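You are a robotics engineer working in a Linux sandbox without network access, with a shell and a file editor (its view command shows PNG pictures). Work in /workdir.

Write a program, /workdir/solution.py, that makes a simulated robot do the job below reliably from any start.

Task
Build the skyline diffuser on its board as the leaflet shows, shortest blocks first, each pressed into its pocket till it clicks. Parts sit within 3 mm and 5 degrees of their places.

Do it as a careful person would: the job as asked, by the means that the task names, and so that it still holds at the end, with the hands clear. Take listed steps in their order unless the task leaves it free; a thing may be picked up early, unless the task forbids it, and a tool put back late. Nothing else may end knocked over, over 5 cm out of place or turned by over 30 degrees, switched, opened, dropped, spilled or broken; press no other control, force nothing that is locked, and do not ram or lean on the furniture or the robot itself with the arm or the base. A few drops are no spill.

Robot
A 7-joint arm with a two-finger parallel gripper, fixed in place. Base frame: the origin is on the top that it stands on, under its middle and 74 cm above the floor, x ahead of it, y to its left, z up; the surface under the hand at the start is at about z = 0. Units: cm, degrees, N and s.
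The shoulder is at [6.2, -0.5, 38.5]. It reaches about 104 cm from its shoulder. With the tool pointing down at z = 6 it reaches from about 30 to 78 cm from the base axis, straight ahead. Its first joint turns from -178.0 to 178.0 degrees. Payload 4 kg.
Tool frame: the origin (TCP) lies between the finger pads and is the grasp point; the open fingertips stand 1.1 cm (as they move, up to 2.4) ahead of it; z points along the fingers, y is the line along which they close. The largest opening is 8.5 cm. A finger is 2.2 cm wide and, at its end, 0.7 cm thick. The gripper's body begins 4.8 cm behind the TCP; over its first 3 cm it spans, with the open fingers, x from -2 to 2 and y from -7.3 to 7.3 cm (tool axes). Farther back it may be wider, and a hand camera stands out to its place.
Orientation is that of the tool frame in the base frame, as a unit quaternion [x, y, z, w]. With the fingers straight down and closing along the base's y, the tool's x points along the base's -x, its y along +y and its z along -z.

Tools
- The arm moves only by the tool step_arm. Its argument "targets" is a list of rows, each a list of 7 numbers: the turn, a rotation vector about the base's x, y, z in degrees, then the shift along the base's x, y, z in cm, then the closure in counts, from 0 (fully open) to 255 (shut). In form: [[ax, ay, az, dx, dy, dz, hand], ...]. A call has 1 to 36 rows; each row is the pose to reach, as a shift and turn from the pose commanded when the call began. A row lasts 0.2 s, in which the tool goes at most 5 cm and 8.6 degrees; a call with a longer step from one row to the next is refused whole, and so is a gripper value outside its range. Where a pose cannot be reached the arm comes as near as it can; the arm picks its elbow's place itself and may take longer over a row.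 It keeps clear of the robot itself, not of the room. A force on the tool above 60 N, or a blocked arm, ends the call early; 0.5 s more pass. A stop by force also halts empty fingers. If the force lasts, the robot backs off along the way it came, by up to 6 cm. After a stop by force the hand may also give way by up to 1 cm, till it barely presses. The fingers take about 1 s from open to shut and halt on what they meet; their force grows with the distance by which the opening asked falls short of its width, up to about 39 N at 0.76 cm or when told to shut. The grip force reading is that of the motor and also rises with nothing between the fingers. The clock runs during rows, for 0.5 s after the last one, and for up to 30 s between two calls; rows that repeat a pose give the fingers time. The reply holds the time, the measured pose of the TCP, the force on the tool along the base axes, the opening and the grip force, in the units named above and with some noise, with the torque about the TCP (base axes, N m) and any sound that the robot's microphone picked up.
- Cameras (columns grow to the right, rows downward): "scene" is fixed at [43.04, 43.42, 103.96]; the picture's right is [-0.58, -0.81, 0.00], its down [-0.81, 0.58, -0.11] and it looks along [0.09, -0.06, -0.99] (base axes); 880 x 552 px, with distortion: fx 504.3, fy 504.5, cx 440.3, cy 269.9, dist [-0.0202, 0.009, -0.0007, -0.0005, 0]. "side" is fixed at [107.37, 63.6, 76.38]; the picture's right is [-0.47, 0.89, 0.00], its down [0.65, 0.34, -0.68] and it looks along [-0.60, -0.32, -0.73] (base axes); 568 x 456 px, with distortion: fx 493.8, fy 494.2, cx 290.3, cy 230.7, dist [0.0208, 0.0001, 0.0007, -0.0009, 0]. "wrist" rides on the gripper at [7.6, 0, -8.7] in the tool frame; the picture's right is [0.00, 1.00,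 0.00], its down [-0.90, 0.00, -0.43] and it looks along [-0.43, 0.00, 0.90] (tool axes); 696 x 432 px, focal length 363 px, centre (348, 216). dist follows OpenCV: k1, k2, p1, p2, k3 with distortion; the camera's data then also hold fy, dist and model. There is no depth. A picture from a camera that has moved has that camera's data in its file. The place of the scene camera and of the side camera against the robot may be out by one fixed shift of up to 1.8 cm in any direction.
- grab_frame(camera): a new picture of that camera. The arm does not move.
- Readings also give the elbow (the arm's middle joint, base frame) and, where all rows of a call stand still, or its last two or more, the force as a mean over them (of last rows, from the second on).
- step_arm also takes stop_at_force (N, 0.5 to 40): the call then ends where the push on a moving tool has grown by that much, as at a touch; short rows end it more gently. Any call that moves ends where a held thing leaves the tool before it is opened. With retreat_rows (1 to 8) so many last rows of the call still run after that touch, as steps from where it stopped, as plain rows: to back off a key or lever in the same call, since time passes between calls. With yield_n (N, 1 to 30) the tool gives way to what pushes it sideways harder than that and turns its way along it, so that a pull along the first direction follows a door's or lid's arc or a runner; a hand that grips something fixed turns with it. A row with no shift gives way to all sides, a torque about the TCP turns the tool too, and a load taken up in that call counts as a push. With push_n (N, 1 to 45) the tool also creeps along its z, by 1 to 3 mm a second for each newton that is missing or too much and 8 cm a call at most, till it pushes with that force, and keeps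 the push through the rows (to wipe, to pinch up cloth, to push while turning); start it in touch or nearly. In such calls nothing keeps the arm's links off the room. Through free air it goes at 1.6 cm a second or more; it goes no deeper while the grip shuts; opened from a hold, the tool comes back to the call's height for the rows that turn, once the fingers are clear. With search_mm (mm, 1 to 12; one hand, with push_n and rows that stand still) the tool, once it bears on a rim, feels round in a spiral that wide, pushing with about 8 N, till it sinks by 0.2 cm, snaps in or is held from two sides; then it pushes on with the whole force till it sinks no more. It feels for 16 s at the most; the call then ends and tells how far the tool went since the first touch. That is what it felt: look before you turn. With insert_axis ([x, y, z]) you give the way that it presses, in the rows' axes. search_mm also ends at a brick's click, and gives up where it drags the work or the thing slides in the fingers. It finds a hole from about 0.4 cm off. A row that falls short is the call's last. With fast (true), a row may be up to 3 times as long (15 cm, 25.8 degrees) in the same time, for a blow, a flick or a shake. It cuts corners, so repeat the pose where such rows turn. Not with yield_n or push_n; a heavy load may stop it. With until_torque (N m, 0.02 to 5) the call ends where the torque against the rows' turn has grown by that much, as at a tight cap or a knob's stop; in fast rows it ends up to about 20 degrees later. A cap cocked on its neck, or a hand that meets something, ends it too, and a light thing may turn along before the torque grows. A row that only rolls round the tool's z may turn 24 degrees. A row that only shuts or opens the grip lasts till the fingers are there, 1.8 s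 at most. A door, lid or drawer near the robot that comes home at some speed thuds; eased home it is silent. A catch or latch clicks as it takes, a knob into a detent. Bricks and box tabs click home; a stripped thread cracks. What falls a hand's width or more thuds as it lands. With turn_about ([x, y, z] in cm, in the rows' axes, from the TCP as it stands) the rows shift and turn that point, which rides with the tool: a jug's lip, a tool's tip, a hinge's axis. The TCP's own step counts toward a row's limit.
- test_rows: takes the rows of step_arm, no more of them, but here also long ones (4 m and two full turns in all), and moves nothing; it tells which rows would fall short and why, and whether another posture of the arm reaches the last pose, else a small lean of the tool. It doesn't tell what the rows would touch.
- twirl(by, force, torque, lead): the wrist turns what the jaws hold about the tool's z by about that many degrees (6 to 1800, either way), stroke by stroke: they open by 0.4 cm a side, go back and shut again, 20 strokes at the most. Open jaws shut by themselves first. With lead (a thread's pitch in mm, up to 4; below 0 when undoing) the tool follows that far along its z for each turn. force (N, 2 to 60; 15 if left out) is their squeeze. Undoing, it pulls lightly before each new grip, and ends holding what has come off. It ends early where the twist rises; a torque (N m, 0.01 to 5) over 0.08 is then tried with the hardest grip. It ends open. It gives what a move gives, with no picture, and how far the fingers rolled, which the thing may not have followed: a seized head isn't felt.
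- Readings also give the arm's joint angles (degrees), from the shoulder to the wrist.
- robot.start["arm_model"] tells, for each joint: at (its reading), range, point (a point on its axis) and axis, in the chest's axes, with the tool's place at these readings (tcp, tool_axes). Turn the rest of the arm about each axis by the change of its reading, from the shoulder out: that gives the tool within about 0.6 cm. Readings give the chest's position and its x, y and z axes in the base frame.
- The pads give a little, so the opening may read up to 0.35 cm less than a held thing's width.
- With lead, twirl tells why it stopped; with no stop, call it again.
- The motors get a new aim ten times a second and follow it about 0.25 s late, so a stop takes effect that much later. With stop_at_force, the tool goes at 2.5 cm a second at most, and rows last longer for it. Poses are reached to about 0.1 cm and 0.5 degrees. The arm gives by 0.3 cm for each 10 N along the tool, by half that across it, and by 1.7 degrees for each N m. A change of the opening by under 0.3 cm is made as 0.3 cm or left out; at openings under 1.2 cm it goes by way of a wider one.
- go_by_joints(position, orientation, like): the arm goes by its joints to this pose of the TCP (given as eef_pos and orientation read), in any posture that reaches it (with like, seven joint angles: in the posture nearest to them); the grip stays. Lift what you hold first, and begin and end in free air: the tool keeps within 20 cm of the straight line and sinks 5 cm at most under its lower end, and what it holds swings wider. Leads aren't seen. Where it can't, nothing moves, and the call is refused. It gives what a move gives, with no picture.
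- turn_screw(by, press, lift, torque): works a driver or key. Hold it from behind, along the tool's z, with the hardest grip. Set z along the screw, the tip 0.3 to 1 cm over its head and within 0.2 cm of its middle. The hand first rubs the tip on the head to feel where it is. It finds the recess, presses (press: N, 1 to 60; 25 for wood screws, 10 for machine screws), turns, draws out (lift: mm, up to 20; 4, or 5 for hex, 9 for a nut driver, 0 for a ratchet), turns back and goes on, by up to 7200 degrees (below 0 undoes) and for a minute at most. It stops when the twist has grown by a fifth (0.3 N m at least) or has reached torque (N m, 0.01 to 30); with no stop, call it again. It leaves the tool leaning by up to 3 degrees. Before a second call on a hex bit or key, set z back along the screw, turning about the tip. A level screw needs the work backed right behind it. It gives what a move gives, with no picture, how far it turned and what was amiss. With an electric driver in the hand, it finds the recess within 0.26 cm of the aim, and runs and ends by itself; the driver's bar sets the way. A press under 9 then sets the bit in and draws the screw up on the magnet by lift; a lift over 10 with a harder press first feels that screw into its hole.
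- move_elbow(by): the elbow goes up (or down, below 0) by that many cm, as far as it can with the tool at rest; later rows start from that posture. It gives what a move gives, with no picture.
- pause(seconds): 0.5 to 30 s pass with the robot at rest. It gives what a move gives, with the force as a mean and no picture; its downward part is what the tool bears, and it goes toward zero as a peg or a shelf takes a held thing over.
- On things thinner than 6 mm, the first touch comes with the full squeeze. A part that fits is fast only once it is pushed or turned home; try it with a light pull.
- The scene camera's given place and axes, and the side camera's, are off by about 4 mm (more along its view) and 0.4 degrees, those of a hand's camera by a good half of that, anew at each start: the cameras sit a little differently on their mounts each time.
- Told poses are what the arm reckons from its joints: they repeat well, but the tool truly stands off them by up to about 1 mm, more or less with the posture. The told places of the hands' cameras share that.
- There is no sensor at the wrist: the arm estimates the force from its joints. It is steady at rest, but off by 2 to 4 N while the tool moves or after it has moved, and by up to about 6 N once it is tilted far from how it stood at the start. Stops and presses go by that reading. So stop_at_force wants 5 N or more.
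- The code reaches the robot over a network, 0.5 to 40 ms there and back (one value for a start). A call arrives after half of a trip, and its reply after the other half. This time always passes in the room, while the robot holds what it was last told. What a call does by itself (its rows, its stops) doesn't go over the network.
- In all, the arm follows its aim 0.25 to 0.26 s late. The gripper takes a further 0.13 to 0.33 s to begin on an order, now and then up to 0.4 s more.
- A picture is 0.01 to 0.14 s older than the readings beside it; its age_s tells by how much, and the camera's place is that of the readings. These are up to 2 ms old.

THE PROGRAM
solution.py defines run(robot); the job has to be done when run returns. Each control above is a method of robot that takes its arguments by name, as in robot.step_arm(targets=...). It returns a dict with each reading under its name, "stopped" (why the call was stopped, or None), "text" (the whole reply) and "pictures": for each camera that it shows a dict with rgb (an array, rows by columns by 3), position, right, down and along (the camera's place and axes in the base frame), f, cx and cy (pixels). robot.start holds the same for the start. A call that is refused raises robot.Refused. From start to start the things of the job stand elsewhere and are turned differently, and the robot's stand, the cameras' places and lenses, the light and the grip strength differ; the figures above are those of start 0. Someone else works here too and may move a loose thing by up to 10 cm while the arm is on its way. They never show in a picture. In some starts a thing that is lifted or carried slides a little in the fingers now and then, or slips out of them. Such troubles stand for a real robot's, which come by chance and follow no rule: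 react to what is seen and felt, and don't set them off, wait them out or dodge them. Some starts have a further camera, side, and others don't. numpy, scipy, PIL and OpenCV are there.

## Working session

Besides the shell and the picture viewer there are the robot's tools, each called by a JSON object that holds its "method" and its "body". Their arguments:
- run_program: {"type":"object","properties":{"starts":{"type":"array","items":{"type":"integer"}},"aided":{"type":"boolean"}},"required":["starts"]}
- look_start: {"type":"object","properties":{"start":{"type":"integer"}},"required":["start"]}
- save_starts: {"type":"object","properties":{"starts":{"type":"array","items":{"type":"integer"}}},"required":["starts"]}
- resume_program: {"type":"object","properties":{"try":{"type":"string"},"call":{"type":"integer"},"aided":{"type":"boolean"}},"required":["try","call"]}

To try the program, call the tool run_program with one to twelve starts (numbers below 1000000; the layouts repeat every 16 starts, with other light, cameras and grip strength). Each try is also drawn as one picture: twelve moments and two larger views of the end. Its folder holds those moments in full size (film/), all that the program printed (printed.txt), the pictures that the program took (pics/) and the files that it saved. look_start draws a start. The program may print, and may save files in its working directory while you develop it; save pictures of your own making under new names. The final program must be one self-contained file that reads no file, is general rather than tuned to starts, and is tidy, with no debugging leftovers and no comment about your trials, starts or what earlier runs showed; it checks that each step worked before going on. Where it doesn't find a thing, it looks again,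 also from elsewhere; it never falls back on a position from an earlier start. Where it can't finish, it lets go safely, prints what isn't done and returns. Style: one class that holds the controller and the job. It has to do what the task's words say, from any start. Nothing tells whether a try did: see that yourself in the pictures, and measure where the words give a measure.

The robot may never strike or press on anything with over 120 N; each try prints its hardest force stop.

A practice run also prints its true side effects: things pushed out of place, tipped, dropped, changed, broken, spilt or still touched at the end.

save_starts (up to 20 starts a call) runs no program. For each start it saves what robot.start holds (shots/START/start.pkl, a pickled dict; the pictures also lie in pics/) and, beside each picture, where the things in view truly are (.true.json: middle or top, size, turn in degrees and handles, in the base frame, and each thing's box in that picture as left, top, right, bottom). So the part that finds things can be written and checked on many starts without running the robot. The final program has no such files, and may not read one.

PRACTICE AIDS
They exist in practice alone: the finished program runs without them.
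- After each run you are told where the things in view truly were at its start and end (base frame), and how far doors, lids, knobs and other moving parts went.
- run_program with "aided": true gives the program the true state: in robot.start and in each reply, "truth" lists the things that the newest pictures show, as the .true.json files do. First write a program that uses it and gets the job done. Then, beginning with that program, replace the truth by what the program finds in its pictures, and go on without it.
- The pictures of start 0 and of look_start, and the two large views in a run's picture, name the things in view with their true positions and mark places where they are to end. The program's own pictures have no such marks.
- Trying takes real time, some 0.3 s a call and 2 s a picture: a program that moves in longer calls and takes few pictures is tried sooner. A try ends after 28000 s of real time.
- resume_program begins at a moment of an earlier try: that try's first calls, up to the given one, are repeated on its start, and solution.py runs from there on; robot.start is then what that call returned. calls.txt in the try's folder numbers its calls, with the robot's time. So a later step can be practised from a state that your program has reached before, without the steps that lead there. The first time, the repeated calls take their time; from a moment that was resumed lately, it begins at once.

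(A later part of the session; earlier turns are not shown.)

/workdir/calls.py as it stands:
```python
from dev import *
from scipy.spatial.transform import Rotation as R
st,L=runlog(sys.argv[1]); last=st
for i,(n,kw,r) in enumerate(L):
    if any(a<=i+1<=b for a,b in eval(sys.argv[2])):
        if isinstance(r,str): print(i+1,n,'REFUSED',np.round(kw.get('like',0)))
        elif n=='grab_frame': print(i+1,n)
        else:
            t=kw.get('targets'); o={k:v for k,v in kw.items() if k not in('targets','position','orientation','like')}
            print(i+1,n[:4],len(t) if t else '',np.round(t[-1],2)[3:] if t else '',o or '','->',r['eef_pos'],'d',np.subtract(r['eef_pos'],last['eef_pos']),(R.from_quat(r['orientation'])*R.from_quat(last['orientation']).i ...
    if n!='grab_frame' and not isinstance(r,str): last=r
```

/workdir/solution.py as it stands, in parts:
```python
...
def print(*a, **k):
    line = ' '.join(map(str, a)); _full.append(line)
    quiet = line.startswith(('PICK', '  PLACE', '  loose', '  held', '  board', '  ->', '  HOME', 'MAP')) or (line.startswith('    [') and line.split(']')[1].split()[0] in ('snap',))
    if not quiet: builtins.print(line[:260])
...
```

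{"method": "run_program", "body": {"starts": [524,525,526,527,529,530,533,535,540,542,543,545]}}

```text
start 524: the program ran to its end; ended at 844 s after 518 calls; force stops 0; side effects: none; picture: runs/017_start524/film.png
truly, at the start (base frame, cm): diffuser board middle [61.0, -0.4, 2.2], turned -180.0 degrees; yellow block middle [47.4, 13.9, 1.8], turned -178.0 degrees; yellow block middle [77.6, 4.4, 1.8], turned -2.0 degrees; yellow block middle [46.7, 7.7, 1.8], turned 171.0 degrees; yellow block middle [74.8, -15.1, 1.8], turned 146.0 degrees; teal block middle [68.3, 16.0, 3.0], turned 160.0 degrees; teal block middle [39.0, -12.8, 3.0], turned 157.0 degrees; teal block middle [46.9, -15.2, 3.0], turned -165.0 degrees; red block middle [78.2, 15.6, 4.3], turned -166.0 degrees; red block middle [83.2, -3.9, 4.3], turned -164.0 degrees; red block middle [54.7, 15.9, 4.3], turned 173.0 degrees; red block middle [85.3, -17.4, 4.3], turned -163.0 degrees; black block middle [38.5, 14.0, 5.5], turned -137.0 degrees; black block middle [74.4, -3.7, 5.5], turned -179.0 degrees; black block middle [47.8, -3.7, 1.9], turned -62.0 degrees; black block middle [31.7, -2.6, 5.5], turned 155.0 degrees
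truly, at the end (base frame, cm): diffuser board middle [61.0, -0.4, 2.2], turned -180.0 degrees; yellow block middle [63.0, 0.8, 5.1], turned 90.0 degrees; yellow block middle [67.0, 4.8, 5.1], turned 180.0 degrees; yellow block middle [63.0, -7.2, 5.1], turned -180.0 degrees; yellow block middle [55.0, 0.8, 5.1], turned 180.0 degrees; teal block middle [55.0, -7.2, 6.3], turned -180.0 degrees; teal block middle [59.0, 4.8, 6.3], turned 90.0 degrees; teal block middle [67.0, -3.2, 6.3], turned -180.0 degrees; red block middle [59.0, 0.8, 7.6], turned 90.0 degrees; red block middle [63.0, 4.8, 7.6], turned -180.0 degrees; red block middle [55.0, -3.2, 7.6], turned -180.0 degrees; red block middle [67.0, -7.2, 7.6], turned -90.0 degrees; black block middle [55.0, 4.8, 8.8], turned -180.0 degrees; black block middle [59.0, -7.2, 8.8], turned -90.0 degrees; black block middle [67.0, 0.8, 8.8], turned -90.0 degrees; black block middle [63.0, -3.2, 8.8], turned 0.0 degrees
BOARD [60.95 -0.62] [-0.17 -0.   -0.23  0.37  0.11 -0.14] 1.0 6 t 43.6
STOCK 15 views 6 cpu 9 [('b', [50.1, -9.0, 1.9], 0.0)] t 43.6
The diffuser is built.
END t 843.7 calls 518 seated 15

start 525: the program ran to its end; ended at 846 s after 528 calls; force stops 0; side effects: none; picture: runs/017_start525/film.png
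truly, at the start (base frame, cm): diffuser board middle [61.3, -8.3, 2.2], turned -169.0 degrees; yellow block middle [55.0, 9.0, 1.8], turned -114.0 degrees; yellow block middle [86.4, 9.5, 1.8], turned 147.0 degrees; yellow block middle [35.4, 2.2, 1.8], turned 153.0 degrees; yellow block middle [76.0, -18.5, 1.8], turned -179.0 degrees; teal block middle [76.3, 2.0, 3.0], turned 166.0 degrees; teal block middle [38.5, -8.8, 3.0], turned -142.0 degrees; teal block middle [40.7, -15.9, 3.0], turned 172.0 degrees; red block middle [65.0, 9.5, 4.3], turned -160.0 degrees; red block middle [83.3, 0.2, 4.3], turned -171.0 degrees; red block middle [44.1, 2.9, 4.3], turned -175.0 degrees; red block middle [82.8, -17.4, 4.3], turned -170.0 degrees; black block middle [38.0, 9.1, 5.5], turned 169.0 degrees; black block middle [78.1, -8.6, 5.5], turned -176.0 degrees; black block middle [44.7, -7.9, 5.5], turned -176.0 degrees; black block middle [34.7, -15.2, 5.5], turned -172.0 degrees
truly, at the end (base frame, cm): diffuser board middle [61.3, -8.3, 2.2], turned -169.0 degrees; yellow block middle [55.2, -8.3, 5.1], turned -79.0 degrees; yellow block middle [66.2, -2.0, 5.1], turned 101.0 degrees; yellow block middle [63.0, -6.7, 5.1], turned 11.0 degrees; yellow block middle [64.6, -14.6, 5.1], turned -79.0 degrees; teal block middle [58.3, -3.6, 6.3], turned 101.0 degrees; teal block middle [56.7, -16.1, 6.3], turned -169.0 degrees; teal block middle [67.7, -9.9, 6.3], turned -79.0 degrees; red block middle [55.9, -12.2, 7.6], turned -169.0 degrees; red block middle [62.2, -2.8, 7.6], turned -169.0 degrees; red block middle [59.1, -7.5, 7.6], turned 101.0 degrees; red block middle [68.5, -13.8, 7.6], turned -79.0 degrees; black block middle [60.6, -15.3, 8.8], turned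 -169.0 degrees; black block middle [63.8, -10.6, 8.8], turned -79.0 degrees; black block middle [54.4, -4.3, 8.8], turned -169.0 degrees; black block middle [66.9, -5.9, 8.8], turned 101.0 degrees
BOARD [61.3  -8.37] [ 0.02  0.09  0.25  0.04  0.06 -0.1 ] 1.0 6 t 44.2
STOCK 15 views 6 cpu 8 [] t 44.2
    [401]   F=[-3.8, 0.6, 31.7]  z=16.71
    [416] stopped in row 3: the held thing left the tool; the commanded pose is now the measured one  F=[-0.6, 0.9, 0.6]  z=13.7
Looking again: the black block slipped out of the fingers.
INSPECT black [57.99 -0.36  9.21] 0 436
STOCK 15 views 6 cpu 4 [] t 700.6
The diffuser is built.
END t 845.5 calls 528 seated 15

start 526: the program ran to its end; ended at 975 s after 594 calls; force stops 0; side effects: none; picture: runs/017_start526/film.png
truly, at the start (base frame, cm): diffuser board middle [59.3, -11.1, 2.2], turned -178.0 degrees; yellow block middle [49.9, 7.8, 1.8], turned 25.0 degrees; yellow block middle [87.1, 5.2, 1.8], turned -66.0 degrees; yellow block middle [33.6, -12.2, 1.8], turned 154.0 degrees; yellow block middle [74.7, -24.3, 1.8], turned -161.0 degrees; teal block middle [64.0, 5.3, 1.9], turned 87.0 degrees; teal block middle [44.1, -3.9, 3.0], turned 175.0 degrees; teal block middle [43.9, -21.2, 3.0], turned 164.0 degrees; red block middle [78.1, 1.4, 4.3], turned -175.0 degrees; red block middle [73.7, -12.9, 4.3], turned 160.0 degrees; red block middle [56.7, 5.3, 4.3], turned -179.0 degrees; red block middle [86.7, -21.7, 4.3], turned -156.0 degrees; black block middle [40.0, 4.7, 5.5], turned -147.0 degrees; black block middle [82.3, -5.9, 5.5], turned 158.0 degrees; black block middle [45.3, -11.6, 5.5], turned -172.0 degrees; black block middle [34.3, -18.9, 5.5], turned -178.0 degrees
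truly, at the end (base frame, cm): diffuser board middle [59.4, -11.1, 2.2], turned -178.0 degrees; yellow block middle [53.3, -10.1, 5.1], turned 2.0 degrees; yellow block middle [65.2, -5.6, 5.1], turned -178.0 degrees; yellow block middle [61.3, -9.8, 5.1], turned 2.0 degrees; yellow block middle [61.6, -17.8, 5.1], turned -88.0 degrees; teal block middle [65.5, -13.6, 6.3], turned -88.0 degrees; teal block middle [57.2, -6.0, 6.3], turned -178.0 degrees; teal block middle [53.6, -18.1, 6.3], turned -88.0 degrees; red block middle [61.2, -5.8, 7.6], turned -178.0 degrees; red block middle [57.3, -10.0, 7.6], turned 92.0 degrees; red block middle [53.5, -14.1, 7.6], turned -178.0 degrees; red block middle [65.6, -17.6, 7.6], turned 2.0 degrees; black block middle [53.2, -6.1, 8.8], turned -178.0 degrees; black block middle [65.3, -9.6, 8.8], turned 92.0 degrees; black block middle [57.6, -17.9, 8.8], turned -87.0 degrees; black block middle [61.5, -13.8, 8.8], turned -88.0 degrees
BOARD [ 59.48 -11.15] [-0.15  0.06 -0.36  0.28 -0.   -0.05] 1.0 6 t 45.4
STOCK 15 views 6 cpu 9 [('t', [64.3, 8.3, 1.9], -0.0)] t 45.4
Looking again: the yellow block or a neighbour is not where it was.
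STOCK 15 views 4 cpu 7 [('t', [64.3, 8.3, 1.9], -0.0)] t 136.1
Looking again: the red block or a neighbour is not where it was.
STOCK 15 views 4 cpu 2 [] t 729.8
The diffuser is built.
END t 975.2 calls 594 seated 15

start 527: the program ran to its end; ended at 1046 s after 624 calls; force stops 0; side effects: none; picture: runs/017_start527/film.png
truly, at the start (base frame, cm): diffuser board middle [62.1, 0.5, 2.2], turned -176.0 degrees; yellow block middle [47.7, 16.8, 1.8], turned -71.0 degrees; yellow block middle [85.0, 9.7, 1.8], turned -179.0 degrees; yellow block middle [37.9, 7.2, 1.8], turned -170.0 degrees; yellow block middle [76.7, -14.4, 1.8], turned -174.0 degrees; teal block middle [76.0, 4.8, 3.0], turned -177.0 degrees; teal block middle [36.4, -7.4, 1.9], turned -50.0 degrees; teal block middle [44.1, -14.1, 1.9], turned -109.0 degrees; red block middle [76.8, 11.0, 4.3], turned 154.0 degrees; red block middle [76.0, -3.5, 4.3], turned 174.0 degrees; red block middle [56.0, 15.7, 4.3], turned -180.0 degrees; red block middle [82.8, -12.7, 4.3], turned -161.0 degrees; black block middle [35.1, 14.4, 5.5], turned -176.0 degrees; black block middle [83.0, 3.6, 5.5], turned 176.0 degrees; black block middle [45.4, -2.2, 5.5], turned 166.0 degrees; black block middle [36.6, -14.8, 5.5], turned 169.0 degrees
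truly, at the end (base frame, cm): diffuser board middle [62.1, 0.5, 2.2], turned -176.0 degrees; yellow block middle [56.0, 1.4, 5.1], turned -86.0 degrees; yellow block middle [67.7, 6.1, 5.1], turned 94.0 degrees; yellow block middle [64.0, 1.9, 5.1], turned -176.0 degrees; yellow block middle [64.5, -6.1, 5.1], turned -86.0 degrees; teal block middle [59.8, 5.6, 6.3], turned 4.0 degrees; teal block middle [68.2, -1.9, 6.3], turned -176.0 degrees; teal block middle [56.5, -6.6, 6.3], turned 94.0 degrees; red block middle [63.7, 5.9, 7.6], turned -176.0 degrees; red block middle [60.0, 1.6, 7.6], turned 94.0 degrees; red block middle [56.3, -2.6, 7.6], turned -177.0 degrees; red block middle [68.5, -5.9, 7.6], turned -86.0 degrees; black block middle [64.3, -2.1, 8.8], turned -86.0 degrees; black block middle [68.0, 2.1, 8.8], turned 93.0 degrees; black block middle [55.8, 5.4, 8.8], turned -176.0 degrees; black block middle [60.5, -6.4, 8.8], turned -86.0 degrees
BOARD [62.22  0.58] [ 0.05  0.31  0.03  0.18 -0.22 -0.15] 1.0 6 t 44.5
STOCK 15 views 6 cpu 10 [('t', [43.2, -16.9, 1.9], -0.0), ('t', [38.4, -9.7, 1.9], 0.0)] t 44.5
    [397]   F=[-3.7, 1.9, 29.5]  z=14.2
    [522]   F=[-2.4, 0.6, 28.5]  z=16.7
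The diffuser is built.
END t 1045.9 calls 624 seated 15

start 529: the program ran to its end; ended at 929 s after 566 calls; force stops 0; side effects: none; picture: runs/017_start529/film.png
truly, at the start (base frame, cm): diffuser board middle [44.1, -36.6, 2.2], turned 130.0 degrees; yellow block middle [45.3, -13.2, 1.8], turned 146.0 degrees; yellow block middle [71.2, -41.7, 1.8], turned -75.0 degrees; yellow block middle [27.6, -15.0, 1.8], turned 163.0 degrees; yellow block middle [42.9, -58.7, 1.8], turned 152.0 degrees; teal block middle [56.9, -44.7, 3.0], turned 127.0 degrees; teal block middle [22.5, -18.9, 3.0], turned 142.0 degrees; teal block middle [27.2, -43.7, 3.0], turned 103.0 degrees; red block middle [62.6, -39.7, 4.3], turned 113.0 degrees; red block middle [54.1, -50.7, 4.3], turned 140.0 degrees; red block middle [35.6, -23.3, 4.3], turned 128.0 degrees; red block middle [53.1, -61.6, 1.9], turned -98.0 degrees; black block middle [32.8, -7.6, 5.5], turned 117.0 degrees; black block middle [62.6, -50.9, 5.5], turned 143.0 degrees; black block middle [30.4, -28.1, 5.5], turned -168.0 degrees; black block middle [19.5, -26.2, 5.5], turned 124.0 degrees
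truly, at the end (base frame, cm): diffuser board middle [44.1, -36.6, 2.2], turned 130.0 degrees; yellow block middle [41.2, -31.2, 5.1], turned 130.0 degrees; yellow block middle [46.4, -37.3, 5.1], turned -140.0 degrees; yellow block middle [52.0, -37.8, 5.1], turned -50.0 degrees; yellow block middle [40.2, -42.5, 5.1], turned -50.0 degrees; teal block middle [35.1, -36.4, 6.3], turned 40.0 degrees; teal block middle [45.9, -43.0, 6.3], turned 130.0 degrees; teal block middle [46.8, -31.7, 6.3], turned 40.0 degrees; red block middle [38.1, -33.8, 7.6], turned 130.0 degrees; red block middle [43.8, -34.3, 7.6], turned 130.0 degrees; red block middle [42.8, -45.6, 7.6], turned 130.0 degrees; red block middle [49.4, -34.8, 7.6], turned 130.0 degrees; black block middle [48.9, -40.4, 8.8], turned -50.0 degrees; black block middle [44.3, -28.7, 8.8], turned 130.0 degrees; black block middle [37.7, -39.4, 8.8], turned -50.0 degrees; black block middle [43.3, -39.9, 8.8], turned -140.0 degrees
BOARD [ 44.11 -36.53] [ 0.14 -0.02  0.08  0.26 -0.21 -0.2 ] 1.0 6 t 41.5
STOCK 15 views 6 cpu 9 [('r', [52.4, -65.8, 2.0], -0.0)] t 41.5
Looking again: the yellow block or a neighbour is not where it was.
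STOCK 15 views 4 cpu 7 [('r', [52.4, -65.7, 2.0], 0.0)] t 129.7
    [236]   F=[-4.4, 0.9, 18.6]  z=10.85
The diffuser is built.
END t 929.1 calls 566 seated 15

start 530: the program ran to its end; ended at 1091 s after 629 calls; force stops 0; side effects: none; picture: runs/017_start530/film.png
truly, at the start (base frame, cm): diffuser board middle [43.2, 37.1, 2.2], turned -132.0 degrees; yellow block middle [16.5, 38.5, 1.8], turned -59.0 degrees; yellow block middle [42.6, 67.5, 1.8], turned 118.0 degrees; yellow block middle [24.9, 17.8, 1.8], turned -115.0 degrees; yellow block middle [60.1, 40.8, 1.8], turned -141.0 degrees; teal block middle [48.2, 54.4, 3.0], turned -172.0 degrees; teal block middle [24.5, 31.7, 3.0], turned -117.0 degrees; teal block middle [37.6, 19.0, 3.0], turned -114.0 degrees; red block middle [35.2, 58.8, 4.3], turned -137.0 degrees; red block middle [55.0, 51.7, 4.3], turned -112.0 degrees; red block middle [23.3, 43.7, 4.3], turned -151.0 degrees; red block middle [65.1, 48.9, 1.9], turned -174.0 degrees; black block middle [14.5, 23.3, 5.5], turned -148.0 degrees; black block middle [52.4, 59.8, 5.5], turned -143.0 degrees; black block middle [31.5, 26.6, 1.9], turned -175.0 degrees; black block middle [29.1, 12.6, 5.5], turned -147.0 degrees
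truly, at the end (base frame, cm): diffuser board middle [43.2, 37.1, 2.2], turned -132.0 degrees; yellow block middle [49.6, 34.0, 5.1], turned 48.0 degrees; yellow block middle [43.7, 39.4, 5.1], turned 138.0 degrees; yellow block middle [43.4, 45.1, 5.1], turned -132.0 degrees; yellow block middle [38.3, 33.5, 5.1], turned -132.0 degrees; teal block middle [49.3, 39.7, 6.3], turned -42.0 degrees; teal block middle [44.2, 28.1, 6.3], turned -42.0 degrees; teal block middle [38.0, 39.2, 6.3], turned 138.0 degrees; red block middle [41.2, 30.8, 7.6], turned -132.0 degrees; red block middle [41.0, 36.5, 7.6], turned 138.0 degrees; red block middle [52.3, 37.0, 7.6], turned -42.0 degrees; red block middle [40.7, 42.1, 7.6], turned -42.0 degrees; black block middle [46.6, 36.7, 8.8], turned -42.0 degrees; black block middle [35.3, 36.2, 8.8], turned -133.0 degrees; black block middle [46.4, 42.4, 8.8], turned -43.0 degrees; black block middle [46.9, 31.1, 8.8], turned -42.0 degrees
BOARD [43.07 37.13] [-0.15 -0.06 -0.06  0.02  0.06 -0.22] 1.0 6 t 42.1
INSPECT black [37.07 28.58  6.2 ] 1 29
STOCK 15 views 11 cpu 28 [('b', [25.8, 26.1, 1.9], -0.0), ('r', [60.7, 48.5, 1.9], 0.0)] t 107.1
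The diffuser is built.
END t 1090.9 calls 629 seated 15

start 533: the program ran to its end; ended at 1047 s after 614 calls; force stops 0; side effects: none; picture: runs/017_start533/film.png
truly, at the start (base frame, cm): diffuser board middle [29.0, -48.1, 2.2], turned 138.0 degrees; yellow block middle [33.8, -27.6, 1.8], turned -34.0 degrees; yellow block middle [59.2, -50.3, 1.8], turned -43.0 degrees; yellow block middle [23.9, -33.2, 1.8], turned 132.0 degrees; yellow block middle [34.8, -63.5, 1.8], turned -135.0 degrees; teal block middle [44.5, -55.5, 1.9], turned 138.0 degrees; teal block middle [12.1, -23.5, 1.9], turned -147.0 degrees; teal block middle [11.7, -45.3, 3.0], turned 122.0 degrees; red block middle [47.8, -43.4, 4.3], turned 128.0 degrees; red block middle [50.4, -60.9, 4.3], turned 138.0 degrees; red block middle [38.5, -34.1, 4.3], turned 146.0 degrees; red block middle [39.8, -73.7, 4.3], turned 167.0 degrees; black block middle [26.4, -23.4, 5.5], turned 142.0 degrees; black block middle [41.4, -61.0, 5.5], turned 160.0 degrees; black block middle [18.5, -37.7, 5.5], turned 140.0 degrees; black block middle [8.1, -36.0, 5.5], turned 102.0 degrees
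truly, at the end (base frame, cm): diffuser board middle [29.0, -48.1, 2.2], turned 138.0 degrees; yellow block middle [36.9, -48.2, 5.1], turned -132.0 degrees; yellow block middle [25.3, -43.2, 5.1], turned -42.0 degrees; yellow block middle [25.9, -54.5, 5.1], turned -42.0 degrees; yellow block middle [31.2, -48.5, 5.1], turned -132.0 degrees; teal block middle [20.0, -49.1, 6.3], turned 48.0 degrees; teal block middle [31.6, -54.2, 6.3], turned 48.0 degrees; teal block middle [30.9, -42.9, 6.3], turned 48.0 degrees; red block middle [28.3, -45.8, 7.6], turned 48.0 degrees; red block middle [33.9, -45.5, 7.6], turned 138.0 degrees; red block middle [22.6, -46.2, 7.6], turned 138.0 degrees; red block middle [28.9, -57.1, 7.6], turned -131.0 degrees; black block middle [34.2, -51.2, 8.8], turned 48.0 degrees; black block middle [28.6, -51.5, 8.8], turned -132.0 degrees; black block middle [22.9, -51.8, 8.8], turned -131.0 degrees; black block middle [28.0, -40.2, 8.8], turned 138.0 degrees
BOARD [ 28.82 -48.11] [-0.05  0.41 -0.26  0.07  0.01  0.07] 1.0 6 t 41.1
STOCK 15 views 6 cpu 9 [('t', [42.2, -53.5, 1.9], 0.0), ('t', [9.4, -25.2, 1.9], 0.0)] t 41.1
The diffuser is built.
END t 1047.2 calls 614 seated 15

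start 535: the program ran to its end; ended at 1281 s after 733 calls; force stops 0; side effects: none; picture: runs/017_start535/film.png
truly, at the start (base frame, cm): diffuser board middle [32.3, -39.9, 2.2], turned 135.0 degrees; yellow block middle [32.8, -16.1, 1.8], turned 148.0 degrees; yellow block middle [60.1, -46.1, 1.8], turned 161.0 degrees; yellow block middle [24.6, -13.9, 1.8], turned 110.0 degrees; yellow block middle [33.8, -58.9, 1.8], turned 146.0 degrees; teal block middle [44.7, -47.8, 3.0], turned 111.0 degrees; teal block middle [10.5, -23.0, 1.9], turned 37.0 degrees; teal block middle [14.0, -38.1, 1.9], turned -39.0 degrees; red block middle [50.0, -42.8, 1.9], turned -67.0 degrees; red block middle [39.5, -53.2, 4.3], turned 138.0 degrees; red block middle [41.1, -25.2, 4.3], turned 107.0 degrees; red block middle [42.6, -63.1, 4.3], turned 125.0 degrees; black block middle [27.9, -20.7, 5.5], turned 142.0 degrees; black block middle [52.4, -55.8, 5.5], turned 141.0 degrees; black block middle [21.0, -31.9, 1.9], turned 20.0 degrees; black block middle [6.4, -30.4, 5.5], turned 110.0 degrees
truly, at the end (base frame, cm): diffuser board middle [32.3, -39.9, 2.2], turned 135.0 degrees; yellow block middle [28.9, -46.1, 5.1], turned 135.0 degrees; yellow block middle [28.9, -34.8, 5.1], turned 135.0 degrees; yellow block middle [40.2, -40.4, 5.1], turned -135.0 degrees; yellow block middle [34.5, -40.4, 5.1], turned -135.0 degrees; teal block middle [34.5, -34.8, 6.3], turned -45.0 degrees; teal block middle [34.5, -46.1, 6.3], turned -45.0 degrees; teal block middle [23.2, -40.4, 6.3], turned 135.0 degrees; red block middle [31.7, -48.9, 7.6], turned 135.0 degrees; red block middle [26.0, -37.6, 7.6], turned 135.0 degrees; red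 block middle [31.7, -37.6, 7.6], turned 45.0 degrees; red block middle [37.3, -37.6, 7.6], turned 135.0 degrees; black block middle [26.0, -43.3, 8.8], turned -135.0 degrees; black block middle [31.7, -31.9, 8.8], turned 135.0 degrees; black block middle [37.4, -43.3, 8.8], turned -45.0 degrees; black block middle [31.7, -43.3, 8.8], turned 135.0 degrees
BOARD [ 32.44 -40.06] [ 0.26 -0.15 -0.33  0.28  0.22  0.13] 1.0 6 t 40.6
STOCK 15 views 6 cpu 8 [('b', [26.3, -30.1, 1.9], 0.0), ('r', [51.8, -46.9, 1.9], -0.0), ('t', [13.1, -21.3, 1.9], 0.0), ('t', [16.5, -40.2, 1.9], 0.0)] t 40.6
Looking again: the yellow block or a neighbour is not where it was.
STOCK 15 views 4 cpu 3 [('b', [26.4, -30.1, 1.9], 0.0), ('r', [51.8, -46.9, 1.9], -0.0), ('t', [13.1, -21.3, 1.9], 0.0), ('t', [16.5, -40.2, 1.9], 0.0)] t 303.1
Looking again: the teal block or a neighbour is not where it was.
STOCK 15 views 4 cpu 4 [('b', [26.3, -30.1, 1.9], -0.0), ('r', [51.8, -46.9, 1.9], -0.0), ('t', [13.1, -21.3, 1.9], 0.0)] t 545.2
The diffuser is built.
END t 1281.0 calls 733 seated 15

start 540: the program ran to its end; ended at 877 s after 538 calls; force stops 0; side effects: none; picture: runs/017_start540/film.png
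truly, at the start (base frame, cm): diffuser board middle [61.0, -0.4, 2.2], turned -180.0 degrees; yellow block middle [47.4, 13.9, 1.8], turned -178.0 degrees; yellow block middle [77.6, 4.4, 1.8], turned -2.0 degrees; yellow block middle [46.7, 7.7, 1.8], turned 171.0 degrees; yellow block middle [74.8, -15.1, 1.8], turned 146.0 degrees; teal block middle [68.3, 16.0, 3.0], turned 160.0 degrees; teal block middle [39.0, -12.8, 3.0], turned 157.0 degrees; teal block middle [46.9, -15.2, 3.0], turned -165.0 degrees; red block middle [78.2, 15.6, 4.3], turned -166.0 degrees; red block middle [83.2, -3.9, 4.3], turned -164.0 degrees; red block middle [54.7, 15.9, 4.3], turned 173.0 degrees; red block middle [85.3, -17.4, 4.3], turned -163.0 degrees; black block middle [38.5, 14.0, 5.5], turned -137.0 degrees; black block middle [74.4, -3.7, 5.5], turned -179.0 degrees; black block middle [47.8, -3.7, 1.9], turned -62.0 degrees; black block middle [31.7, -2.6, 5.5], turned 155.0 degrees
truly, at the end (base frame, cm): diffuser board middle [61.0, -0.4, 2.2], turned 180.0 degrees; yellow block middle [63.0, 0.8, 5.1], turned 90.0 degrees; yellow block middle [67.0, 4.8, 5.1], turned 180.0 degrees; yellow block middle [63.0, -7.2, 5.1], turned 180.0 degrees; yellow block middle [55.0, 0.8, 5.1], turned 180.0 degrees; teal block middle [55.0, -7.2, 6.3], turned 180.0 degrees; teal block middle [59.0, 4.8, 6.3], turned 90.0 degrees; teal block middle [67.0, -3.2, 6.3], turned 180.0 degrees; red block middle [59.0, 0.8, 7.6], turned 90.0 degrees; red block middle [63.0, 4.8, 7.6], turned -180.0 degrees; red block middle [55.0, -3.2, 7.6], turned 180.0 degrees; red block middle [67.0, -7.2, 7.6], turned -90.0 degrees; black block middle [55.0, 4.8, 8.8], turned 180.0 degrees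; black block middle [59.0, -7.2, 8.8], turned -90.0 degrees; black block middle [67.0, 0.8, 8.8], turned -90.0 degrees; black block middle [63.0, -3.2, 8.8], turned 0.0 degrees
BOARD [61.17 -0.4 ] [ 0.11  0.21 -0.01  0.09 -0.15  0.27] 1.0 6 t 44.3
STOCK 15 views 6 cpu 9 [('b', [50.3, -8.8, 1.9], 0.0)] t 44.3
The diffuser is built.
END t 877.0 calls 538 seated 15

start 542: the program ran to its end; ended at 1050 s after 634 calls; force stops 0; side effects: none; picture: runs/017_start542/film.png
truly, at the start (base frame, cm): diffuser board middle [59.3, -11.1, 2.2], turned -178.0 degrees; yellow block middle [49.9, 7.8, 1.8], turned 25.0 degrees; yellow block middle [87.1, 5.2, 1.8], turned -66.0 degrees; yellow block middle [33.6, -12.2, 1.8], turned 154.0 degrees; yellow block middle [74.7, -24.3, 1.8], turned -161.0 degrees; teal block middle [64.0, 5.3, 1.9], turned 87.0 degrees; teal block middle [44.1, -3.9, 3.0], turned 175.0 degrees; teal block middle [43.9, -21.2, 3.0], turned 164.0 degrees; red block middle [78.1, 1.4, 4.3], turned -175.0 degrees; red block middle [73.7, -12.9, 4.3], turned 160.0 degrees; red block middle [56.7, 5.3, 4.3], turned -179.0 degrees; red block middle [86.7, -21.7, 4.3], turned -156.0 degrees; black block middle [40.0, 4.7, 5.5], turned -147.0 degrees; black block middle [82.3, -5.9, 5.5], turned 158.0 degrees; black block middle [45.3, -11.6, 5.5], turned -172.0 degrees; black block middle [34.3, -18.9, 5.5], turned -178.0 degrees
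truly, at the end (base frame, cm): diffuser board middle [59.4, -11.1, 2.2], turned -178.0 degrees; yellow block middle [53.3, -10.1, 5.1], turned 2.0 degrees; yellow block middle [65.2, -5.7, 5.1], turned -178.0 degrees; yellow block middle [61.3, -9.8, 5.1], turned 2.0 degrees; yellow block middle [61.6, -17.8, 5.1], turned -88.0 degrees; teal block middle [65.5, -13.7, 6.3], turned -88.0 degrees; teal block middle [57.2, -6.0, 6.3], turned -178.0 degrees; teal block middle [53.6, -18.1, 6.3], turned -88.0 degrees; red block middle [61.2, -5.8, 7.6], turned -178.0 degrees; red block middle [65.6, -17.6, 7.6], turned -88.0 degrees; red block middle [57.3, -10.0, 7.6], turned 92.0 degrees; red block middle [53.5, -14.1, 7.6], turned 3.0 degrees; black block middle [61.5, -13.8, 8.8], turned 2.0 degrees; black block middle [65.3, -9.7, 8.8], turned 92.0 degrees; black block middle [53.2, -6.1, 8.8], turned -178.0 degrees; black block middle [57.6, -17.9, 8.8], turned -87.0 degrees
BOARD [ 59.5  -11.13] [-0.07 -0.01 -0.55 -0.1  -0.03 -0.12] 1.0 6 t 44.9
STOCK 15 views 6 cpu 9 [('t', [64.3, 8.3, 1.9], -0.0)] t 44.9
    [313] stopped in row 5: the held thing left the tool; the commanded pose is now the measured one  F=[1.2, 1.7, 0.3]  z=19.66
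Looking again: the red block slipped out of the fingers.
STOCK 15 views 3 cpu 3 [] t 546.6
    [523] stopped in row 3: the held thing left the tool; the commanded pose is now the measured one  F=[0.3, 1.0, -0.5]  z=13.72
Looking again: the black block slipped out of the fingers.
INSPECT black [58.28 -3.55 11.2 ] 0 543
STOCK 15 views 6 cpu 3 [] t 894.7
The diffuser is built.
END t 1050.0 calls 634 seated 15

start 543: the program ran to its end; ended at 1009 s after 603 calls; force stops 0; side effects: none; picture: runs/017_start543/film.png
truly, at the start (base frame, cm): diffuser board middle [62.1, 0.5, 2.2], turned -176.0 degrees; yellow block middle [47.7, 16.8, 1.8], turned -71.0 degrees; yellow block middle [85.0, 9.7, 1.8], turned -179.0 degrees; yellow block middle [37.9, 7.2, 1.8], turned -170.0 degrees; yellow block middle [76.7, -14.4, 1.8], turned -174.0 degrees; teal block middle [76.0, 4.8, 3.0], turned -177.0 degrees; teal block middle [36.4, -7.4, 1.9], turned -50.0 degrees; teal block middle [44.1, -14.1, 1.9], turned -109.0 degrees; red block middle [76.8, 11.0, 4.3], turned 154.0 degrees; red block middle [76.0, -3.5, 4.3], turned 174.0 degrees; red block middle [56.0, 15.7, 4.3], turned -180.0 degrees; red block middle [82.8, -12.7, 4.3], turned -161.0 degrees; black block middle [35.1, 14.4, 5.5], turned -176.0 degrees; black block middle [83.0, 3.6, 5.5], turned 176.0 degrees; black block middle [45.4, -2.2, 5.5], turned 166.0 degrees; black block middle [36.6, -14.8, 5.5], turned 169.0 degrees
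truly, at the end (base frame, cm): diffuser board middle [62.1, 0.5, 2.2], turned -176.0 degrees; yellow block middle [56.0, 1.4, 5.1], turned -86.0 degrees; yellow block middle [67.7, 6.1, 5.1], turned 94.0 degrees; yellow block middle [64.0, 1.9, 5.1], turned -176.0 degrees; yellow block middle [64.5, -6.1, 5.1], turned -86.0 degrees; teal block middle [59.8, 5.6, 6.3], turned 4.0 degrees; teal block middle [68.3, -1.9, 6.3], turned 94.0 degrees; teal block middle [56.5, -6.6, 6.3], turned 94.0 degrees; red block middle [63.8, 5.9, 7.6], turned -176.0 degrees; red block middle [60.0, 1.6, 7.6], turned 94.0 degrees; red block middle [56.3, -2.6, 7.6], turned -176.0 degrees; red block middle [68.5, -5.9, 7.6], turned -86.0 degrees; black block middle [68.0, 2.1, 8.8], turned 94.0 degrees; black block middle [60.5, -6.4, 8.8], turned -86.0 degrees; black block middle [55.8, 5.3, 8.8], turned -176.0 degrees; black block middle [64.3, -2.1, 8.8], turned -86.0 degrees
BOARD [62.19  0.57] [ 0.15  0.32 -0.15  0.1  -0.21  0.06] 1.0 6 t 44.9
STOCK 15 views 6 cpu 9 [('t', [38.4, -9.7, 1.9], 0.0), ('t', [43.2, -17.0, 1.9], -0.0)] t 44.9
Looking again: the teal block or a neighbour is not where it was.
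STOCK 15 views 4 cpu 4 [('t', [52.6, -19.3, 1.9], 0.0), ('t', [38.3, -9.7, 1.9], 0.0)] t 394.7
REFUSED go_by_joints it found no way there; nothing moved
The diffuser is built.
END t 1008.8 calls 603 seated 15

start 545: the program ran to its end; ended at 965 s after 580 calls; force stops 0; side effects: none; picture: runs/017_start545/film.png
truly, at the start (base frame, cm): diffuser board middle [44.1, -36.6, 2.2], turned 130.0 degrees; yellow block middle [45.3, -13.2, 1.8], turned 146.0 degrees; yellow block middle [71.2, -41.7, 1.8], turned -75.0 degrees; yellow block middle [27.6, -15.0, 1.8], turned 163.0 degrees; yellow block middle [42.9, -58.7, 1.8], turned 152.0 degrees; teal block middle [56.9, -44.7, 3.0], turned 127.0 degrees; teal block middle [22.5, -18.9, 3.0], turned 142.0 degrees; teal block middle [27.2, -43.7, 3.0], turned 103.0 degrees; red block middle [62.6, -39.7, 4.3], turned 113.0 degrees; red block middle [54.1, -50.7, 4.3], turned 140.0 degrees; red block middle [35.6, -23.3, 4.3], turned 128.0 degrees; red block middle [53.1, -61.6, 1.9], turned -98.0 degrees; black block middle [32.8, -7.6, 5.5], turned 117.0 degrees; black block middle [62.6, -50.9, 5.5], turned 143.0 degrees; black block middle [30.4, -28.1, 5.5], turned -168.0 degrees; black block middle [19.5, -26.2, 5.5], turned 124.0 degrees
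truly, at the end (base frame, cm): diffuser board middle [44.1, -36.6, 2.2], turned 130.0 degrees; yellow block middle [41.2, -31.2, 5.1], turned 130.0 degrees; yellow block middle [46.4, -37.4, 5.1], turned -140.0 degrees; yellow block middle [52.0, -37.8, 5.1], turned -50.0 degrees; yellow block middle [40.2, -42.5, 5.1], turned -140.0 degrees; teal block middle [35.1, -36.4, 6.3], turned 40.0 degrees; teal block middle [45.9, -43.0, 6.3], turned 130.0 degrees; teal block middle [46.8, -31.7, 6.3], turned 40.0 degrees; red block middle [38.1, -33.8, 7.6], turned 130.0 degrees; red block middle [43.8, -34.3, 7.6], turned 130.0 degrees; red block middle [42.8, -45.6, 7.6], turned 130.0 degrees; red block middle [49.4, -34.8, 7.6], turned 40.0 degrees; black block middle [48.9, -40.4, 8.8], turned -50.0 degrees; black block middle [44.3, -28.7, 8.8], turned 130.0 degrees; black block middle [37.7, -39.5, 8.8], turned -50.0 degrees; black block middle [43.3, -39.9, 8.8], turned -140.0 degrees
BOARD [ 44.09 -36.51] [-0.21 -0.04 -0.62  0.16 -0.14 -0.35] 1.0 6 t 42.5
STOCK 15 views 6 cpu 10 [('r', [52.5, -65.8, 1.9], 0.0)] t 42.5
Looking again: the red block or a neighbour is not where it was.
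STOCK 15 views 4 cpu 3 [('r', [56.8, -61.7, 1.9], -0.0)] t 619.2
The diffuser is built.
END t 965.0 calls 580 seated 15
```

```bash
cd /workdir; for d in runs/01[57]_*; do echo -n "${d: -3}: home $(grep -c HOME $d/full.txt) noclick $(grep -c 'NO CLICK' $d/full.txt) snaps $(grep -c ' snap' $d/full.txt) "; python - $d <<'E'
import sys,re
m='RYKT TK-R KYRY YRTK'.split()
print(''.join(m[int(a)][int(b)] for a,b in re.findall(r'(?:HOME|NO CLICK) \((\d), (\d)\)',open(sys.argv[1]+'/full.txt').read())))
E
done; grep -A8 -B6 "416\]" runs/017_start525/full.txt | cut -c1-150; python calls.py 017_start525 '[(396,404)]' | cut -c1-230;  python calls.py 017_start527 '[(392,402)]' | cut -c1-230
```

```text
400: home 15 noclick 0 snaps 15 YYYYTTTRRRRKKKK
405: home 15 noclick 0 snaps 15 YYYYTTTRRRRKKKK
406: home 15 noclick 0 snaps 15 YYYYTTTRRRRKKKK
407: home 15 noclick 0 snaps 15 YYYYTTTRRRRKKKK
410: home 15 noclick 0 snaps 15 YYYYTTTRRRRKKKK
413: home 15 noclick 0 snaps 15 YYYYTTTRRRRKKKK
524: home 15 noclick 0 snaps 15 YYYYTTTRRRRKKKK
525: home 15 noclick 0 snaps 15 YYYYTTTRRRRKKKK
526: home 15 noclick 0 snaps 15 YYYYTTTRRRRKKKK
527: home 15 noclick 0 snaps 15 YYYYTTTRRRRKKKK
529: home 15 noclick 0 snaps 15 YYYYTTTRRRRKKKK
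530: home 15 noclick 0 snaps 15 YYYYTTTRRRRKKKK
533: home 15 noclick 0 snaps 15 YYYYTTTRRRRKKKK
535: home 15 noclick 0 snaps 15 YYYYTTTRRRRKKKK
540: home 15 noclick 0 snaps 15 YYYYTTTRRRRKKKK
542: home 15 noclick 0 snaps 15 YYYYTTTRRRRKKKK
543: home 15 noclick 0 snaps 15 YYYYTTTRRRRKKKK
545: home 15 noclick 0 snaps 15 YYYYTTTRRRRKKKK
  -> set z 3.34
    [401]   F=[-3.8, 0.6, 31.7]  z=16.71
  HOME (3, 3)
PICK ('black', array([37.96,  9.03]), 'tilt', 0, 'lean', 0) cpu 0.2 [403] t 641.1
  loose 0.93/115 
  loose 0.95/230 
    [416] stopped in row 3: the held thing left the tool; the commanded pose is now the measured one  F=[-0.6, 0.9, 0.6]  z=13.7
Looking again: the black block slipped out of the fingers.
INSPECT black [57.99 -0.36  9.21] 0 436
STOCK 15 views 6 cpu 4 [] t 700.6
PICK ('black', array([38.01,  8.94]), 'tilt', 0, 'lean', 0) cpu 0.2 [436] t 700.6
  loose 0.99/115 
  loose 0.99/230 
  PLACE (0, 2) cpu 0.0
  held 0.96/109 moved [-0.05  0.11 -0.14  0.  ] 
396 step 3 [ 0.  0.  0. 93.]  -> [54.34, -4.4, 13.37] d [ 0.    0.   -0.01] [0. 0. 0.] F [0.6, 0.2, 0.8] [0.04, 0.19, 0.02] 5.4   
397 step 3 [-0.    0.01  4.53 93.  ]  -> [54.32, -4.4, 17.69] d [-0.02  0.    4.32] [0. 0. 0.] F [0.1, 0.2, -0.3] [-0.29, 0.13, -0.11] 5.4   
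398 step 3 [  0.   0.   0. 255.]  -> [54.31, -4.4, 17.69] d [-0.01  0.    0.  ] [0. 0. 0.] F [0.1, 0.3, -0.3] [-0.3, 0.13, -0.11] 0.0   
399 step 3 [  0.07  -0.05   0.65 255.  ] {'stop_at_force': 9.0} -> [54.41, -4.44, 18.35] d [ 0.1  -0.04  0.66] [0.2 0.5 0.1] F [0.3, 0.1, 0.3] [0.05, 0.15, -0.4] 0.0   
400 step 6 [ -0.03  -0.01  -2.01 255.  ] {'stop_at_force': 7} -> [54.36, -4.42, 16.73] d [-0.05  0.02 -1.62] [-0.   0.1  0. ] F [-0.2, 0.9, 2.1] [-0.18, 0.06, -0.25] 0.0 stopped in row 6: the force on the tool   
401 step 10 [ -0.45   0.04  -1.68 255.  ]  -> [54.35, -4.42, 16.71] d [-0.01  0.   -0.02] [-0.2 -0.6 -0. ] F [-3.8, 0.6, 31.7] [-0.22, 0.42, -0.3] 0.0   
402 step 4 [  0.44  -0.04   1.66 255.  ]  -> [54.36, -4.43, 16.73] d [ 0.01 -0.01  0.02] [0.2 0.5 0. ] F [0.2, 0.8, 1.8] [-0.2, 0.08, -0.32] 0.0   
403 step 2 [  0.   0.   2. 255.]  -> [54.38, -4.45, 18.73] d [ 0.02 -0.02  2.  ] [0. 0. 0.] F [0.1, 0.5, 0.5] [-0.14, 0.05, -0.11] 0.0   
404 step 3 [ 0.  0.  0. 93.]  -> [54.37, -4.44, 18.7] d [-0.01  0.01 -0.03] [0. 0. 0.] F [0.0, 0.7, 0.6] [-0.18, 0.04, -0.12] 5.45   
392 step 3 [ 0.  0.  0. 93.]  -> [56.37, -2.59, 12.11] d [0. 0. 0.] [0. 0. 0.] F [0.5, 0.7, 0.1] [0.0, -0.01, 0.03] 5.39   
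393 step 3 [-0.    0.01  3.26 93.  ]  -> [56.32, -2.56, 15.13] d [-0.05  0.03  3.02] [0. 0. 0.] F [1.7, -1.0, -2.1] [0.19, 0.07, -0.1] 5.39   
394 step 3 [  0.   0.   0. 255.]  -> [56.32, -2.56, 15.24] d [0.   0.   0.11] [0. 0. 0.] F [2.2, -0.9, -2.1] [0.19, 0.23, -0.08] 0.0   
395 step 3 [  0.1   -0.1    0.55 255.  ] {'stop_at_force': 9.0} -> [56.48, -2.69, 15.68] d [ 0.16 -0.13  0.44] [ 0.4 -0.4 -0. ] F [1.8, 2.0, -1.7] [-0.18, 0.12, -0.01] 0.0   
396 step 5 [ -0.06   0.03  -1.89 255.  ] {'stop_at_force': 7} -> [56.41, -2.59, 14.21] d [-0.07  0.1  -1.47] [-0.   0.1  0. ] F [0.2, 1.9, 0.8] [0.06, 0.1, -0.01] 0.0 stopped in row 5: the force on the tool   
397 step 10 [ -0.45   0.02  -1.68 255.  ]  -> [56.42, -2.59, 14.2] d [ 0.01  0.   -0.01] [-0.1 -0.5 -0. ] F [-3.7, 1.9, 29.5] [0.0, 0.43, 0.04] 0.0   
398 step 4 [  0.46  -0.02   1.67 255.  ]  -> [56.44, -2.59, 14.21] d [0.02 0.   0.01] [0.1 0.3 0. ] F [0.7, 1.9, 0.2] [-0.03, 0.07, 0.03] 0.0   
399 step 2 [  0.   0.   2. 255.]  -> [56.53, -2.61, 16.2] d [ 0.09 -0.02  1.99] [0. 0. 0.] F [2.0, -0.3, -2.6] [0.08, 0.22, -0.13] 0.0   
400 step 3 [ 0.  0.  0. 93.]  -> [56.53, -2.61, 16.18] d [ 0.    0.   -0.02] [0. 0. 0.] F [2.0, -0.2, -2.5] [0.08, 0.21, -0.13] 5.39   
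401 go_b    -> [75.99, -3.47, 14.57] d [19.46 -0.86 -1.61] [ -0.3  -7.2 -10. ] F [0.0, -1.2, 0.1] [0.31, -0.11, 0.11] 5.39   
402 step 2 [ 0.02 -0.03  0.1  93.  ]  -> [76.07, -3.55, 14.75] d [ 0.08 -0.08  0.18] [ 0.1 -0.1  0.6] F [-0.7, -0.7, -0.9] [0.36, -0.2, 0.01] 5.39   
```

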